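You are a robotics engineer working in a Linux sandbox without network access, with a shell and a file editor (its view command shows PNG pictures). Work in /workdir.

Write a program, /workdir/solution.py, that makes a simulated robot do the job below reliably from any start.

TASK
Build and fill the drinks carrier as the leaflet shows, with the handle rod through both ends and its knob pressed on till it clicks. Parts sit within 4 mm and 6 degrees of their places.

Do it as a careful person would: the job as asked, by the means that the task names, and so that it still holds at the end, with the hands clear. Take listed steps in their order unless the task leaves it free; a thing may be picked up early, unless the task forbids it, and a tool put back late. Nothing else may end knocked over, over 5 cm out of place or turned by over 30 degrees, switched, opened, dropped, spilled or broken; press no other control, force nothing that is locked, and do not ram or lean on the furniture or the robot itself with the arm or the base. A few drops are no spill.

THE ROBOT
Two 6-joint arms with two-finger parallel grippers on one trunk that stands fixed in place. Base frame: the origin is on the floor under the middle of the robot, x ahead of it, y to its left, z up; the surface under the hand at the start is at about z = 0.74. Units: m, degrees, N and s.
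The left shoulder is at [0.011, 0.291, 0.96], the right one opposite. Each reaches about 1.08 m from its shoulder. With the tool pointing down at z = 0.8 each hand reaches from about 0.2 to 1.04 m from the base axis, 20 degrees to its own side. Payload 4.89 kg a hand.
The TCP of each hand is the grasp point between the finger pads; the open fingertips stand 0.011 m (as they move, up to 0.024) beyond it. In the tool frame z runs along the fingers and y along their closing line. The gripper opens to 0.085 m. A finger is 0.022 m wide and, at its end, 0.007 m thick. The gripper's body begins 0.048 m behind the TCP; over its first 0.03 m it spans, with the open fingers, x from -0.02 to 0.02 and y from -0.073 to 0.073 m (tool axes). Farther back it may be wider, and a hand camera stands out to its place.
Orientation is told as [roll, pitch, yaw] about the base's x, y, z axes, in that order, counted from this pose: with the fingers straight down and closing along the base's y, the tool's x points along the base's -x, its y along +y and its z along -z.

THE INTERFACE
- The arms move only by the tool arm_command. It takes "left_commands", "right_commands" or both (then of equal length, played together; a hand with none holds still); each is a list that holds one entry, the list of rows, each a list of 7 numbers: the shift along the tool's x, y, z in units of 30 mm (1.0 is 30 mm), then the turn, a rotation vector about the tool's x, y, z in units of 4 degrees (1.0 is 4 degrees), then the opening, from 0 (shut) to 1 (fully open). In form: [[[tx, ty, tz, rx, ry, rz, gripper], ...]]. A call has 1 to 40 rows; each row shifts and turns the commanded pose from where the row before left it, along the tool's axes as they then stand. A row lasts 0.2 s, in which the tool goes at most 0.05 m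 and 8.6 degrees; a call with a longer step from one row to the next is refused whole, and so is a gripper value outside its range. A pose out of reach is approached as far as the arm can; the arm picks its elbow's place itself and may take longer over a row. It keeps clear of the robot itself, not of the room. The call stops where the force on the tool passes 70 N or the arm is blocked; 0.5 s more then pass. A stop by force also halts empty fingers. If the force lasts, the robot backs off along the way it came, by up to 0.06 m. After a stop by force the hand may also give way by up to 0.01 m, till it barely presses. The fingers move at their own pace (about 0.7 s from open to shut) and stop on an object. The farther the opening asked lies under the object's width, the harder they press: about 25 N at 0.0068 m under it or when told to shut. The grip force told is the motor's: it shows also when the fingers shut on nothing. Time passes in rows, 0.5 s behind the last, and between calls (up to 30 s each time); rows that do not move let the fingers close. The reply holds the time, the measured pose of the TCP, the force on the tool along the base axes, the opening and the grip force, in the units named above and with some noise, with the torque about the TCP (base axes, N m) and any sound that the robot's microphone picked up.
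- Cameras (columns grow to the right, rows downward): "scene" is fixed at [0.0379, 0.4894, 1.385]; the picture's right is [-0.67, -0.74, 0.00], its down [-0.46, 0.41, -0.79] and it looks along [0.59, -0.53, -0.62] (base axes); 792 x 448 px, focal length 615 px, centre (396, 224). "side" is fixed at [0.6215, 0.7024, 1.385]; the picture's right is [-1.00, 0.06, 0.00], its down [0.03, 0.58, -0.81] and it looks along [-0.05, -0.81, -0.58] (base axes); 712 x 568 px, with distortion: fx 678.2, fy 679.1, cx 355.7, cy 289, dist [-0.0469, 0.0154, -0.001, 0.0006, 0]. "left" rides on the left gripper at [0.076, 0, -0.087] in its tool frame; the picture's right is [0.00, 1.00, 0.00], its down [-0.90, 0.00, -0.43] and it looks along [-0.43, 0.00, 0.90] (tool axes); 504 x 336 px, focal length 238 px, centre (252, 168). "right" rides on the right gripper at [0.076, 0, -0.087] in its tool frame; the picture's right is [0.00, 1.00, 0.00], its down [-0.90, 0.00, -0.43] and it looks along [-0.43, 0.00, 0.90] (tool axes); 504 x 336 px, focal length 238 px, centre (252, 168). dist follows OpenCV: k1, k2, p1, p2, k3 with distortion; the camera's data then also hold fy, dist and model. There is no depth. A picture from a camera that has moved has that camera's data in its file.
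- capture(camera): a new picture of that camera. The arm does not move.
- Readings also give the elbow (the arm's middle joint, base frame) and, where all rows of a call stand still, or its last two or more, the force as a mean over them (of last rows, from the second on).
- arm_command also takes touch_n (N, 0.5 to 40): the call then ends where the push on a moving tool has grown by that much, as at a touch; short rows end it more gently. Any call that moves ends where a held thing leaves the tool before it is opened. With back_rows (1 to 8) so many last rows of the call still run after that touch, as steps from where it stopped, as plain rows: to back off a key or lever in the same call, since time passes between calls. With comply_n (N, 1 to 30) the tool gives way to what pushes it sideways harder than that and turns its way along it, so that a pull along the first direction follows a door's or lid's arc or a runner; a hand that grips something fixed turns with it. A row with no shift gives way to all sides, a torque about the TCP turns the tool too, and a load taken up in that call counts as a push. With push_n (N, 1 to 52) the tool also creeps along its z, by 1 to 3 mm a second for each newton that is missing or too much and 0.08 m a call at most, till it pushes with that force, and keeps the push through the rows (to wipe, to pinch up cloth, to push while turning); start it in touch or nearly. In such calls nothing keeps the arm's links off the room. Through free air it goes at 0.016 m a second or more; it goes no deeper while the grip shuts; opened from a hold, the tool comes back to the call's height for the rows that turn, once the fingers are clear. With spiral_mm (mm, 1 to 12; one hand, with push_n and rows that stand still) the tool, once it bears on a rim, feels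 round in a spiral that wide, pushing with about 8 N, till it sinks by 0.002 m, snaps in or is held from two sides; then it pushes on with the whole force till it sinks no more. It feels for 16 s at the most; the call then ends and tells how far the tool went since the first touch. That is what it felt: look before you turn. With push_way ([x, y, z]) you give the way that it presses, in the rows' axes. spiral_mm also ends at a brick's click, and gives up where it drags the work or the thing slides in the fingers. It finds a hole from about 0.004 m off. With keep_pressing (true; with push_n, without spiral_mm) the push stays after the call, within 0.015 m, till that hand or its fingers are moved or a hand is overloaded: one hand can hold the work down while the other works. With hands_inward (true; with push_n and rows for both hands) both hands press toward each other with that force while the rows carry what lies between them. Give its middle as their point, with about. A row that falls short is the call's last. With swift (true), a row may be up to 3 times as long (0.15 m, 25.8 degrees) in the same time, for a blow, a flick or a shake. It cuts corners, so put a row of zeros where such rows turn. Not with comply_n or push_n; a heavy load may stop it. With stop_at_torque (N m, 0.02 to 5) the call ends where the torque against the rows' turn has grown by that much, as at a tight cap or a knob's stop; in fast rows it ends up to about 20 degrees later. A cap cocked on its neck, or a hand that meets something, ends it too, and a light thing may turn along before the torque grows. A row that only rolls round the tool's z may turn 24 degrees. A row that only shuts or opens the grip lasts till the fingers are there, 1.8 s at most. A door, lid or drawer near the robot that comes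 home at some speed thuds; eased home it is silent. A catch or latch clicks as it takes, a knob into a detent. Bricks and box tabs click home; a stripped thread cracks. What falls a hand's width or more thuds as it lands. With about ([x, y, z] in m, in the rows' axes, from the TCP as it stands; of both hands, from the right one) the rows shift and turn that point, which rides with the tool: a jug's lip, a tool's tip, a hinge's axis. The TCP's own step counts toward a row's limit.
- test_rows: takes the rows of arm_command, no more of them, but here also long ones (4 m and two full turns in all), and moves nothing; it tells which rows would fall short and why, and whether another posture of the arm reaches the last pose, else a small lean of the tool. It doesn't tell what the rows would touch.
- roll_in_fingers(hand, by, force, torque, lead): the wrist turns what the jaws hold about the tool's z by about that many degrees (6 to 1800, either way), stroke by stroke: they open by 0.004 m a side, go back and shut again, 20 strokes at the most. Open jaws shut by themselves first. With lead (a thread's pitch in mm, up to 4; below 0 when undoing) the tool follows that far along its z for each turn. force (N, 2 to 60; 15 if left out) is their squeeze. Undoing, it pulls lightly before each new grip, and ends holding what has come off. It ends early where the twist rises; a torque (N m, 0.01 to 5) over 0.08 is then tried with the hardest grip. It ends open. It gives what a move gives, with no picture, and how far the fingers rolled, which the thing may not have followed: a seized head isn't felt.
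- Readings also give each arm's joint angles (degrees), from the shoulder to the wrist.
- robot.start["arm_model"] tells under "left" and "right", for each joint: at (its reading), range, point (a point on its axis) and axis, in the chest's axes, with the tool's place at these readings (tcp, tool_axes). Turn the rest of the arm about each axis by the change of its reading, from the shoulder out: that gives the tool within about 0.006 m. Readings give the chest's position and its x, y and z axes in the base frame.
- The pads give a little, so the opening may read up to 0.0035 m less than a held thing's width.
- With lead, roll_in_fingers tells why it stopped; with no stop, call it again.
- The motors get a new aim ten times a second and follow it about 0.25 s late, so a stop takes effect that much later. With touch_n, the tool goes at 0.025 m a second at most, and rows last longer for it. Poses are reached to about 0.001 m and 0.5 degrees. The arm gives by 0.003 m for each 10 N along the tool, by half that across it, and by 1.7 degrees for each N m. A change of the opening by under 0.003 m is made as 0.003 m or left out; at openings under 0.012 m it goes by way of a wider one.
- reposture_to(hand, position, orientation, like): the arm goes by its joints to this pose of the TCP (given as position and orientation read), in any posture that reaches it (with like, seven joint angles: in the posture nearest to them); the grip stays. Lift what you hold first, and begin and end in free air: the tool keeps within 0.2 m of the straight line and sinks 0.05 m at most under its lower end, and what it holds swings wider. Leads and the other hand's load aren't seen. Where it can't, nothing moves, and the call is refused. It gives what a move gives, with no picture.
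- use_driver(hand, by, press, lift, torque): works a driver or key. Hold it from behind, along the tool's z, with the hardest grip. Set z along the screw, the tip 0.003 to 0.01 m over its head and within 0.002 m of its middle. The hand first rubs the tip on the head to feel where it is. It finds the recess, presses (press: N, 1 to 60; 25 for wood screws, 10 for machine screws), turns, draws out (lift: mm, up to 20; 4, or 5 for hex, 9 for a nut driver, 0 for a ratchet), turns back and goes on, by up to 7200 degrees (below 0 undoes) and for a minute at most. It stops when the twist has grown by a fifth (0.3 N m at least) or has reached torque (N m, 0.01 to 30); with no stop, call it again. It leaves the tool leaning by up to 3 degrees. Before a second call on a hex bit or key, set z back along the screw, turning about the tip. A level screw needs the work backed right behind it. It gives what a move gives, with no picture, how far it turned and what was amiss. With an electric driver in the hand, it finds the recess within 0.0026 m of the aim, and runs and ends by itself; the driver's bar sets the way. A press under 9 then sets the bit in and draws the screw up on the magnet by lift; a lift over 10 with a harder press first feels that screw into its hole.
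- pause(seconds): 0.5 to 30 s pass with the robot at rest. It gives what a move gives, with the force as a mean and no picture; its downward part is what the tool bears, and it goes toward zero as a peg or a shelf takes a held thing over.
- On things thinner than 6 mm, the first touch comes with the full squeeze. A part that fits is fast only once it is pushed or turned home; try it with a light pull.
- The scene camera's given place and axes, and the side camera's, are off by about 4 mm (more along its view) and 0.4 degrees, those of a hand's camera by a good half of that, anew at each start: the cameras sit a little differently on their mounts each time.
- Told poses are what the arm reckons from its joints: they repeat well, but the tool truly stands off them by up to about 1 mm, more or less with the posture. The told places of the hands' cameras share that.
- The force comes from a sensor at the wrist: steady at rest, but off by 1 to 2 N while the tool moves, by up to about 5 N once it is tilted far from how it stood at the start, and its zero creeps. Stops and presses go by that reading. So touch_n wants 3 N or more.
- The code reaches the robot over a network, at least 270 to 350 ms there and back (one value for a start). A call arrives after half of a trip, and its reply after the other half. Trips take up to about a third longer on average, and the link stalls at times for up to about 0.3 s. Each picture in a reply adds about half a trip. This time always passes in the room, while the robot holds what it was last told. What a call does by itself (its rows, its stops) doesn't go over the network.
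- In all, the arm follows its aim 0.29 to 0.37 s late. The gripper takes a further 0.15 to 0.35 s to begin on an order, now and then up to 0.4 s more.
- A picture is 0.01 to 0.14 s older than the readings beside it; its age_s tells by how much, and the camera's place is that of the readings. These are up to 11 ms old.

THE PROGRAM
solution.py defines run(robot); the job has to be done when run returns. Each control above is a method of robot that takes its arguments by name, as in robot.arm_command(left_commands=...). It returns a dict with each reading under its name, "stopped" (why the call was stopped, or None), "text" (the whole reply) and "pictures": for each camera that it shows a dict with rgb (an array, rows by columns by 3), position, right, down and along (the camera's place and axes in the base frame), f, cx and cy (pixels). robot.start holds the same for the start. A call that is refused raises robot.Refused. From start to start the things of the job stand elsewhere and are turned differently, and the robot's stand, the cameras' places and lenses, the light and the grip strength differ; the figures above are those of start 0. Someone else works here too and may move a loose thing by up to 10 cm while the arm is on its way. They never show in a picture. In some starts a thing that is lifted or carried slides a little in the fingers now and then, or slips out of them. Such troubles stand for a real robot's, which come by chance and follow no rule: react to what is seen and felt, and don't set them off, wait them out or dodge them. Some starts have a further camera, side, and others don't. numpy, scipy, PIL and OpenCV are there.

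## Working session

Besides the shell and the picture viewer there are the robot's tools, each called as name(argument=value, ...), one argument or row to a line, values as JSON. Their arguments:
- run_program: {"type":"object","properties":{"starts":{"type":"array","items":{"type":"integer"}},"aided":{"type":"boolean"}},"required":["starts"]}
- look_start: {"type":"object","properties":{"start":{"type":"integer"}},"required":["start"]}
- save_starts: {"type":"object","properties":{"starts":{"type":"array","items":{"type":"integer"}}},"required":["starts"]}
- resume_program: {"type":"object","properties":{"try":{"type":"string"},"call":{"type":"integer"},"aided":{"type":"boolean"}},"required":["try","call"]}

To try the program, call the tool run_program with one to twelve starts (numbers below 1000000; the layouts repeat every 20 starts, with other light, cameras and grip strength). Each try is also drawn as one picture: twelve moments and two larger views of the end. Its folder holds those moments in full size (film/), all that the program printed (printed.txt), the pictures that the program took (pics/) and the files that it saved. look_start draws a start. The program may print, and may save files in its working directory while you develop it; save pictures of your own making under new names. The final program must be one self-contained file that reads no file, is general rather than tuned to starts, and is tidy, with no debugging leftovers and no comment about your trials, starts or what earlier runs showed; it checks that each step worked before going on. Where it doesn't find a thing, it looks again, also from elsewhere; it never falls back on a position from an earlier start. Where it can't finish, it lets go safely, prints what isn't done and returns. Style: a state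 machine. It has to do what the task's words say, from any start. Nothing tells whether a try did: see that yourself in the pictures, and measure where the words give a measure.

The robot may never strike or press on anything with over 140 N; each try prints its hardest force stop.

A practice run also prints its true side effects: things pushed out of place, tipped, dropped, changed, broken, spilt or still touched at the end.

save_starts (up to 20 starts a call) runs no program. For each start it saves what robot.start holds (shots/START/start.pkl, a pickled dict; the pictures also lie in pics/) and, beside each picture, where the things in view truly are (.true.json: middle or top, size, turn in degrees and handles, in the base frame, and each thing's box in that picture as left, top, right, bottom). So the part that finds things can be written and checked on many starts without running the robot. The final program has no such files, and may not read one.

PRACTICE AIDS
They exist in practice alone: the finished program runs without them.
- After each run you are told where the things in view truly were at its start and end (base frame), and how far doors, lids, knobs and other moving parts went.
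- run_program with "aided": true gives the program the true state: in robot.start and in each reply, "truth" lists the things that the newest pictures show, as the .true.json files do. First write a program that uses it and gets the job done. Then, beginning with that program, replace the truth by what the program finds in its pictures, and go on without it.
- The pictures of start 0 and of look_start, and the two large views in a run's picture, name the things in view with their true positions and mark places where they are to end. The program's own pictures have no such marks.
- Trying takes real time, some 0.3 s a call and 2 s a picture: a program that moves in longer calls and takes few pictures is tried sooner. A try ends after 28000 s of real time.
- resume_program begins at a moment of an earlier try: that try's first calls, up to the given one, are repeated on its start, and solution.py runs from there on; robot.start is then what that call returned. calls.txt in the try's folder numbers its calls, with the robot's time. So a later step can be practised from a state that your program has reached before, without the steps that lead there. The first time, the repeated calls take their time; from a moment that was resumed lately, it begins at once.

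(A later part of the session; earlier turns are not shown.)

```bash
cd /workdir/dev; cat base.py t_survey.py dd.py drops.py fake.py f20.sh off.py ev.sh resume.py t_plan.py mont.py; ls ../runs; ls ../shots
```

```text
import sys,time,json; sys.path.insert(0,'/workdir/dev')
for _f in ('p1_geom','p2_models','p4_arm','p3_vision','p5_cell','p6_job','p6b_find','p7_states'): exec(compile(open(f'/workdir/dev/{_f}.py').read(),_f,'exec'))
from mont import *
np.set_printoptions(precision=3,suppress=True,linewidth=200)
def setup(s):
    S=load(f'00{5 if s<10 else 6}_start{s}'); st=pickle.load(open(f'/workdir/shots/{s}/start.pkl','rb'))
    arms={h:Arm(h,st) for h in('left','right')}; V=[]
    for x in S:
        for h in arms: arms[h].reading=x['tools'][h]
        V.append(View(pic(x),arms[x['cam']],list(arms.values())))
    T={}
    for x in S:
        for t in x['reply']['truth']: T.setdefault(t['name'],{})[tuple(t['centre'])]=t
    return arms,V,{k:list(v.values()) for k,v in T.items()}
def draw(v,items,others=(),scale=1.0,gamma=.75):
    im=cv2.resize((255*(v.rgb/255.)**gamma).astype(np.uint8),None,fx=scale,fy=scale,interpolation=cv2.INTER_CUBIC)
    for shape,at in items:
        P,uv,n=v.edges_of(shape,at,others)
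        if not len(P): continue
        off,w=v.match(uv,n,1.5)
        for p,ww,o in zip(uv,w,off): cv2.circle(im,tuple(np.round(((p+.5)*scale-.5)*16).astype(int).tolist()),12,(0,0,255) if ww>.2 and abs(o)<1 else (255,0,255),-1,cv2.LINE_AA,4)
    return im
from t_plan import *
for s in map(int,sys.argv[1:]):
    arms,V,T=setup(s); V=V[:4]; j=job_of(s); true=[b.pose for b in j.bodies]; t0=time.process_time()
    for b in j.bodies[1:]: b.pose=None
    txt=''
    for b,tr in ((j.handle_board,standing_trials((.5,.25),.22,.24,TABLE,30)),(j.knob_board,standing_trials((.5,-.25),.22,.24,TABLE,30)),(j.carrier,standing_trials((.5,0),.22,.25,TABLE,90)),(j.leaflet,standing_trials((.7,.15),.2,.35,TABLE,30)),
                 *[(b,standing_trials((.5,0),.3,.58,TABLE+BOARD_TOP,0,30000)) for b in j.bottles]):
        j.find(b,V,tr)
        if b.pose is None: txt+=f' {b.name} NONE!!!'; continue
        e=min(np.linalg.norm((b.pose-t)[:2,3]) for o,t in zip(j.bodies,true) if o.name==b.name); f=fit([about(b,STANDING)],V,j.known())[0]
        txt+=f' {b.name[:4]} {1000*e:.1f}/{f.support:.2f}'+('!!!' if e>.008 else '')
    print(s,txt,f'{time.process_time()-t0:.0f}s',flush=True)
from off import *
def drop(run,k):
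    j=job(run); d=pickle.load(open(f'/workdir/runs/{run}/drops.pkl','rb'))[k]
    for b,p in zip(j.bodies,d['poses']): b.pose=p
    d['body']=j.bodies[d['i']]; d['V']=[mkview(j,v) for v in d['views']]; d['j']=j
    return d
def drops(pattern='014*'):
    for f in sorted(glob.glob(f'/workdir/runs/{pattern}/drops.pkl')):
        run=f.split('/')[-2]
        for k in range(len(pickle.load(open(f,'rb')))): yield run,k
if __name__=='__main__':
    ims=[];L=[]
    for run,k in (('014_start7',1),('014_start7',2),('014_start8',0),('014_start16',6),('014_start1',4),('014_start8',6)):
        d=drop(run,k); v=d['V'][4]; ims.append((255*(v.rgb/255.)**.75).astype(np.uint8)); L.append(d['body'].name)
    mont(ims,3,'/workdir/tmp/a.jpg',1,L)

# ================================================================ dataset of dropped parts (development only)
def _let_go(j, arm, way):
    """Follows the way and opens the fingers in its last rows."""
    arm.held = None
    rows = []
    n = len(way)
    for first in range(0, max(0, n - 3), 40):
        j.play({arm: way[first:min(first + 40, n - 3)]})
    arm.opening = min(FULL_GAP, j.hold.width + 0.012)
    j.play({arm: way[-3:] + way[-1:] * 2})
    j.fingers(arm, 0)
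def _drop_run(r):
    j = Job(r); _D['job'] = j; rng = np.random.default_rng(); out = []
    st = j.survey
    while st != j.choose: st = st()
    keep = int(rng.choice([0, 0, 2, 2, 6]))
    for k, part in enumerate(j.parts):
        j.part = part
        try:
            if k < keep:
                st = j.fetch
                while st != j.choose: st = st()
                continue
            if part is j.knob and j.rod.seat is None: j.rod.seat = j.rod.seats[0]
            j.fetch(); arm = j.arm; home = part.pose
            j.seat = j.seating(arm, part, j.hold)[1]
            tools = [j.aim_for(s) for s in part.stops + [SEATED]]; j.make_room(arm, tools)
            way = j.route(arm, tools[0])
            n = int(rng.integers(1, 6)) if rng.random() < .45 else int(rng.integers(5, len(way) + 1))
            _let_go(j, arm, way[:n]); at = arm.pose
            part.pose = None
            j.move(arm, shifted(arm.pose, Z * max(0.02, 1.05 - arm.pose[2, 3])))
            views = []; truth = []
            for x, y, pitch in ((0.52, 0.22, 25), (0.45, 0.2, -5)):
                for a in j.arms:
                    j.fingers(a, FULL_GAP); j.travel(a, tool_pose((x, y * a.side, 1.2), 0, pitch))
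                for a in j.arms: views.append(j.snap(a)); truth += _D['truth']
            for yaw in (-70, 70, 0):
                way = j.route(arm, looking_at(np.append(at[:2, 3], TABLE), .36, yaw, 5, .1))
                if way and j.in_reach(arm, way):
                    j.glide({arm: way}); views.append(j.snap(arm)); truth += _D['truth']
            ts = {tuple(t['centre']): t for t in truth if t['name'].endswith(part.name)}
            _log('DROP', part.name, n, _mm(at[:3, 3]), [(t['centre'], t['tilt']) for t in ts.values()])
            out.append(dict(i=j.bodies.index(part), at=at, home=home, n=n, views=[_vdump(v) for v in views], truth=list({(t['name'], *t['centre']): t for t in truth}.values()), poses=[b.pose for b in j.bodies]))
            pickle.dump(out, open('drops.pkl', 'wb'))
        except Trouble as e:
            _log('PRINT', e); part.pose = None
            for a in j.arms:
                a.held = None; j.fingers(a, min(FULL_GAP, a.gap + .012)); j.play({a: a.line(a.aim, shifted(a.pose, Z * max(0.02, 1.1 - a.pose[2, 3])), .02)})
_run = _drop_run
# kinematic stand-in: runs the job's motion planning with perfect vision
import sys,time; sys.path.insert(0,'/workdir/dev')
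from t_plan import *
class Fake:
    def __init__(s,j,start): s.j=j; s.start=start; s.rows=0; s.calls=0; s.worst=1
    def capture(s,camera): return {'pictures':{camera:None}}
    def test_rows(s,**k): return {'text':'every row is in reach'}
    def arm_command(s,**k):
        out={'stopped':None,'text':'snap'}; s.calls+=1
        for a in s.j.arms:
            T=a.reading; gap=a.gap
            rows=k.get(a.name+'_commands')
            if rows:
                T=shifted(a.aim,-a.tool_offset); s.rows+=len(rows[0])
                for r in rows[0]:
                    assert np.linalg.norm(r[:3])*.03<=.05 and np.linalg.norm(r[3:6])*4<=8.6 and 0<=r[6]<=1,r
                    T=T@twist(np.array(r[:6])*([.03]*3+[ROW_TURN]*3)); gap=r[6]*.085
                    if not a.posture(T)[3]: print('   OUT OF REACH',a.name,sys._getframe(3).f_code.co_name)
                if gap==0:
                    p=s.j.part; near=p is not None and p.pose is not None and True
                    gap=a.gap if a.held else s.width(a,T) if near else 0
            out.update({a.name+'_position':T[:3,3],a.name+'_orientation':Rotation.from_matrix(T[:3,:3]@DOWN).as_euler('xyz',True),a.name+'_finger_gap':gap,a.name+'_ft_force':[0,0,0]})
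        return out
    def width(s,a,T):
        p=s.j.part; q=apply(inverse(T)@p.pose,p.shape.skin); q=q[(np.abs(q[:,0])<.011)&(q[:,2]<.0225)&(q[:,2]>-.015)&(np.abs(q[:,1])<.045)]
        fr=sys._getframe(4); w=fr.f_locals['grip'].width if fr.f_code.co_name=='take' else 0
        return w if len(q) else 0
def _snap(self,arm): return Sight(arm,{a:a.pose for a in self.arms})
Workcell.snap=_snap
def track(body,guess,*a,**k): return Fit(guess,.9,100)
import base; base.track=base.fit=track
def play(s,prepare=None,first='calibrate',quiet=False):
    j=job_of(s); j.robot=Fake(j,j.robot.start); j.far_side=j.leaflet.pose[0,3]+.2; j.calibrated=True
    for a in j.arms: a.aim=a.reading=tool_pose((.45,.2*a.side,1.2),0,-5)
    if prepare: prepare(j)
    global View
    if first=='calibrate': first='choose'
    st=getattr(j,first); t0=time.process_time(); txt=''
    try:
        while st:
            n=st.__name__; st=st()
            if n=='fetch': txt+=f' {j.part.name[:4]}:{j.arm.name[0]}'
            if n=='hand_over': txt+=f'>{j.arm.name[0]}'
            if n=='release' and quiet: break
    except Trouble as e: txt+=f' TROUBLE in {n} {j.part and j.part.name}: {e}'
    return j,f'{txt} rows {j.robot.rows} calls {j.robot.calls} cpu {time.process_time()-t0:.0f}'
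if __name__=='__main__':
    for s in map(int,sys.argv[1:]): print(s,play(s)[1],flush=True)
def why(j,arm,goal):
    up=lambda t: shifted(t,Z*max(0,1.1-t[2,3])); stops=[arm.aim,up(arm.aim),up(goal),goal]
    print(arm.name,arm.aim[:3,3],goal[:3,3],np.degrees(arm.lean_and_yaw(goal)),'other',j.other(arm).pose[:3,3],[[(int(1000*j.spacing(arm,t)),int(1000*j.clearance(arm,t,arm.gap)),int(arm.posture(t)[1])) for t in [a]+arm.line(a,b,.08,50)] for a,b in zip(stops,stops[1:])])
#!/bin/bash
export OMP_NUM_THREADS=1 OPENBLAS_NUM_THREADS=1
(python ${1:-fake.py} 0 1 2 3 4 5 6 7 8 9 > ../tmp/f1.txt 2>&1 &  python ${1:-fake.py} 10 11 12 13 14 15 16 17 18 19 > ../tmp/f2.txt 2>&1; wait); cat ../tmp/f1.txt ../tmp/f2.txt | uniq | cut -c1-220
import sys,time,json,glob,copy,os; sys.path.insert(0,'/workdir/dev')
for _f in ('p1_geom','p2_models','p4_arm','p3_vision','p5_cell','p6_job','p6b_find','p7_states'): exec(compile(open(f'/workdir/dev/{_f}.py').read(),_f,'exec'))
from mont import *
np.set_printoptions(precision=2,suppress=True,linewidth=200)
class R: pass
_J={}
def job(run):
    if run not in _J:
        r=R(); r.start=pickle.load(open(f'/workdir/runs/{run}/start.pkl','rb')); _J[run]=Job(r)
    return _J[run]
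def mkview(j,d):
    arms={a.name:copy.copy(a) for a in j.arms}
    for n,(t,g) in d['tools'].items(): arms[n].reading=t; arms[n].tool_offset=np.zeros(3); arms[n].camera_offset=np.zeros(3); arms[n].gap=g
    a=arms[d['arm']]; a.mount=d['mount']; T=d['told']
    return View(dict(rgb=cv2.imdecode(d['rgb'],1),position=T[:3,3],right=T[:3,0],down=T[:3,1],along=T[:3,2]),a,list(arms.values()))
def case(run,k):
    j=job(run); d=pickle.load(open(f'/workdir/runs/{run}/f{k:03d}.pkl','rb'))
    B=[copy.copy(b) for b in j.bodies]
    for b,p in zip(B,d['poses']): b.pose=p
    d['body']=B[d['i']]; d['others']=[b for b in B if b is not d['body'] and b.pose is not None]; d['V']=[mkview(j,v) for v in d['views']]; d['B']=B
    return d
def cases(pattern,name=''):
    for f in sorted(glob.glob(f'/workdir/runs/{pattern}/f*.pkl')):
        run,k=f.split('/')[-2],int(f[-7:-4])
        if name in job(run).bodies[pickle.load(open(f,'rb'))['i']].name: yield run,k,case(run,k)
def overlay(v,body,at,others,size=420,dots=True):
    c=v.project(apply(at,body.shape.vertices)); lo,hi=c.min(0),c.max(0); m=np.clip((lo+hi)/2,0,v.arm.size); half=np.clip((hi-lo).max()/2+14,30,170); s=size/2/half
    M=np.array([[s,0,size/2-s*m[0]],[0,s,size/2-s*m[1]]])
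    im=cv2.warpAffine((255*(v.rgb/255.)**.7).astype(np.uint8),M,(size,size),flags=cv2.INTER_CUBIC)
    P,uv,n=v.edges_of(body,at,others)
    if len(P) and dots:
        off,w=v.match(uv,n,1.5)
        for p,ww,o in zip(uv,w,off): cv2.circle(im,tuple(np.round((M@[*p,1])*16).astype(int).tolist()),18,(0,60,255) if ww>.2 and abs(o)<1 else (255,0,255),-1,cv2.LINE_AA,4)
    return im
if __name__=='__main__':
    ims=[];L=[]; run=None
    for a in sys.argv[1:]:
        if 'start' in a: run=a; continue
        raw=a.endswith('r'); d=case(run,int(a.rstrip('r')))
        for v in d['V']:
            ims.append(overlay(v,d["body"],d['found'],d['others'],dots=not raw)); L.append(a)
    mont(ims,4 if len(ims)>6 else min(3,len(ims)) if len(ims)!=4 else 2,'/workdir/tmp/a.jpg',1.0 if len(ims)<7 else .9,L)
#!/bin/bash
# ev.sh RUNPREFIX: troubles and end of each try
for d in $(ls -d /workdir/runs/$1_* | sort -V); do echo "== $(basename $d) $(tail -1 $d/calls.txt)"; grep -h "PRINT\|heard\|noroute\|TEST\|left the tool" $d/log.txt | cut -c1-${2:-150}; done
# resume.py RUN CALL [state]: builds a solution.py that goes on from that call of that run
import sys,pickle,subprocess,zlib,base64
run,call=sys.argv[1],int(sys.argv[2]); subprocess.run(['/workdir/dev/build.sh'])
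S=pickle.load(open(f'/workdir/runs/{run}/states.pkl','rb'))[call]; S['start']=pickle.load(open(f'/workdir/runs/{run}/start.pkl','rb'))
blob=base64.b64encode(zlib.compress(pickle.dumps(S))).decode()
s=open('/workdir/solution.py').read().replace('_RESUME = None',f'import zlib, base64\n_RESUME = {(run,call,sys.argv[3] if len(sys.argv)>3 else None)!r}\n_RESUME_DATA = pickle.loads(zlib.decompress(base64.b64decode("{blob}")))')
open('/workdir/solution.py','w').write(s); print(S['state'])
from base import *
class R: pass
def job_of(s):
    r=R(); r.start=pickle.load(open(f'/workdir/shots/{s}/start.pkl','rb')); j=Job(r)
    S=load(f'00{5 if s<10 else 6}_start{s}'); T={}
    for x in S:
        for t in x['reply']['truth']: T.setdefault(t['name'],{})[tuple(t['centre'])]=t
    T={k:list(v.values()) for k,v in T.items()}
    up=lambda t,dy,z=TABLE: upright(*t['centre'][:2],z,t['yaw']+dy)
    j.carrier.pose=up(T['drinks carrier'][0],0); j.leaflet.pose=up(T['carrier leaflet'][0],90)@pose((-.0965,0,0))
    j.handle_board.pose=up(T['handle board'][0],90); j.knob_board.pose=up(T['knob board'][0],90)
    j.short.pose=up(T['short divider'][0],0,.7785); j.long.pose=up(T['long divider'][0],0,.7785)
    for b,t in zip(j.bottles,T['zobo bottle']+T['kunu bottle']): b.pose=up(t,0,.7485)
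    j.rod.pose=j.handle_board.pose @ lying(-0.1, 0.078, 0.031, -90); j.knob.pose=j.knob_board.pose @ lying(-0.1, 0.041, 0.031, 90)
    return j
if __name__=='__main__':
  for s in map(int,sys.argv[1:]):
    j=job_of(s); txt=''; t0=time.time()
    for p in j.parts:
        try: pl=j.make_plan(p,j.arms)
        except Trouble as e: txt+=f' | {e}'; p.seat=p.seats[0]; p.pose=j.carrier.pose@p.seat; continue
        a=pl.arm; t=p.pose@pl.grasp; r1=min(j.clearance(a,shifted(t,Z*u),g,[p]) for u in(0,.02,.05) for g in(p.opening,p.width))
        G=min((tt@pl.grasp for tt in p.turns),key=lambda g:min(np.abs(g-gg).max() for gg,_ in p.grips))
        at=j.carrier.pose@pl.seat; r2=min(j.clearance(a,x@G,p.opening,[p]) for x in [at]+[p.before(at,e) for e in p.entry])
        lean=np.degrees(np.arccos(min(1,-(at@G)[2,2])))
        if p not in j.bottles or min(r1,r2)<.008: txt+=f' | {p.name[:5]} {a.name[0]} {r1*1000:.0f}/{r2*1000:.0f} o{G[0,3]*1000:.0f} l{lean:.0f}'
        p.seat=pl.seat; p.pose=at
    print(s,txt,f'{time.time()-t0:.0f}s')
import cv2, numpy as np, pickle, sys
def mont(ims, cols, out, scale=1.0, labels=None):
    ims=[cv2.resize(i,None,fx=scale,fy=scale,interpolation=cv2.INTER_CUBIC if scale>1 else cv2.INTER_AREA) for i in ims]
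    H=max(i.shape[0] for i in ims); W=max(i.shape[1] for i in ims)
    rows=(len(ims)+cols-1)//cols
    o=np.zeros((rows*H,cols*W,3),np.uint8)
    for k,i in enumerate(ims):
        i=np.ascontiguousarray(i)
        if labels: cv2.putText(i,str(labels[k]),(4,16),0,0.5,(255,0,255),1,cv2.LINE_AA)
        o[k//cols*H:k//cols*H+i.shape[0],k%cols*W:k%cols*W+i.shape[1]]=i
    cv2.imwrite(out,o[...,::-1],[1,92] if out.endswith('jpg') else [])
def load(run):
    S=pickle.load(open(f'/workdir/runs/{run}/shots.pkl','rb'))
    return S
def pic(s): return s['reply']['pictures'][s['cam']]
002_start8
003_start8
004_start8
005_start0
005_start1
005_start2
005_start3
005_start4
005_start5
005_start6
005_start7
005_start8
005_start9
006_start10
006_start11
006_start12
006_start13
006_start14
006_start15
006_start16
006_start17
006_start18
006_start19
007_start8
008_start8
009_start1
009_start12
009_start3
009_start6
010_start1
010_start6
010_start8
011_start0
011_start10
011_start11
011_start2
011_start4
011_start5
011_start7
011_start9
012_start2
013_start10
013_start11
013_start2
013_start4
013_start5
013_start9
014_start1
014_start13
014_start16
014_start3
014_start7
014_start8
0
1
10
11
12
13
14
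15
16
17
18
19
2
3
4
5
6
7
8
9
```

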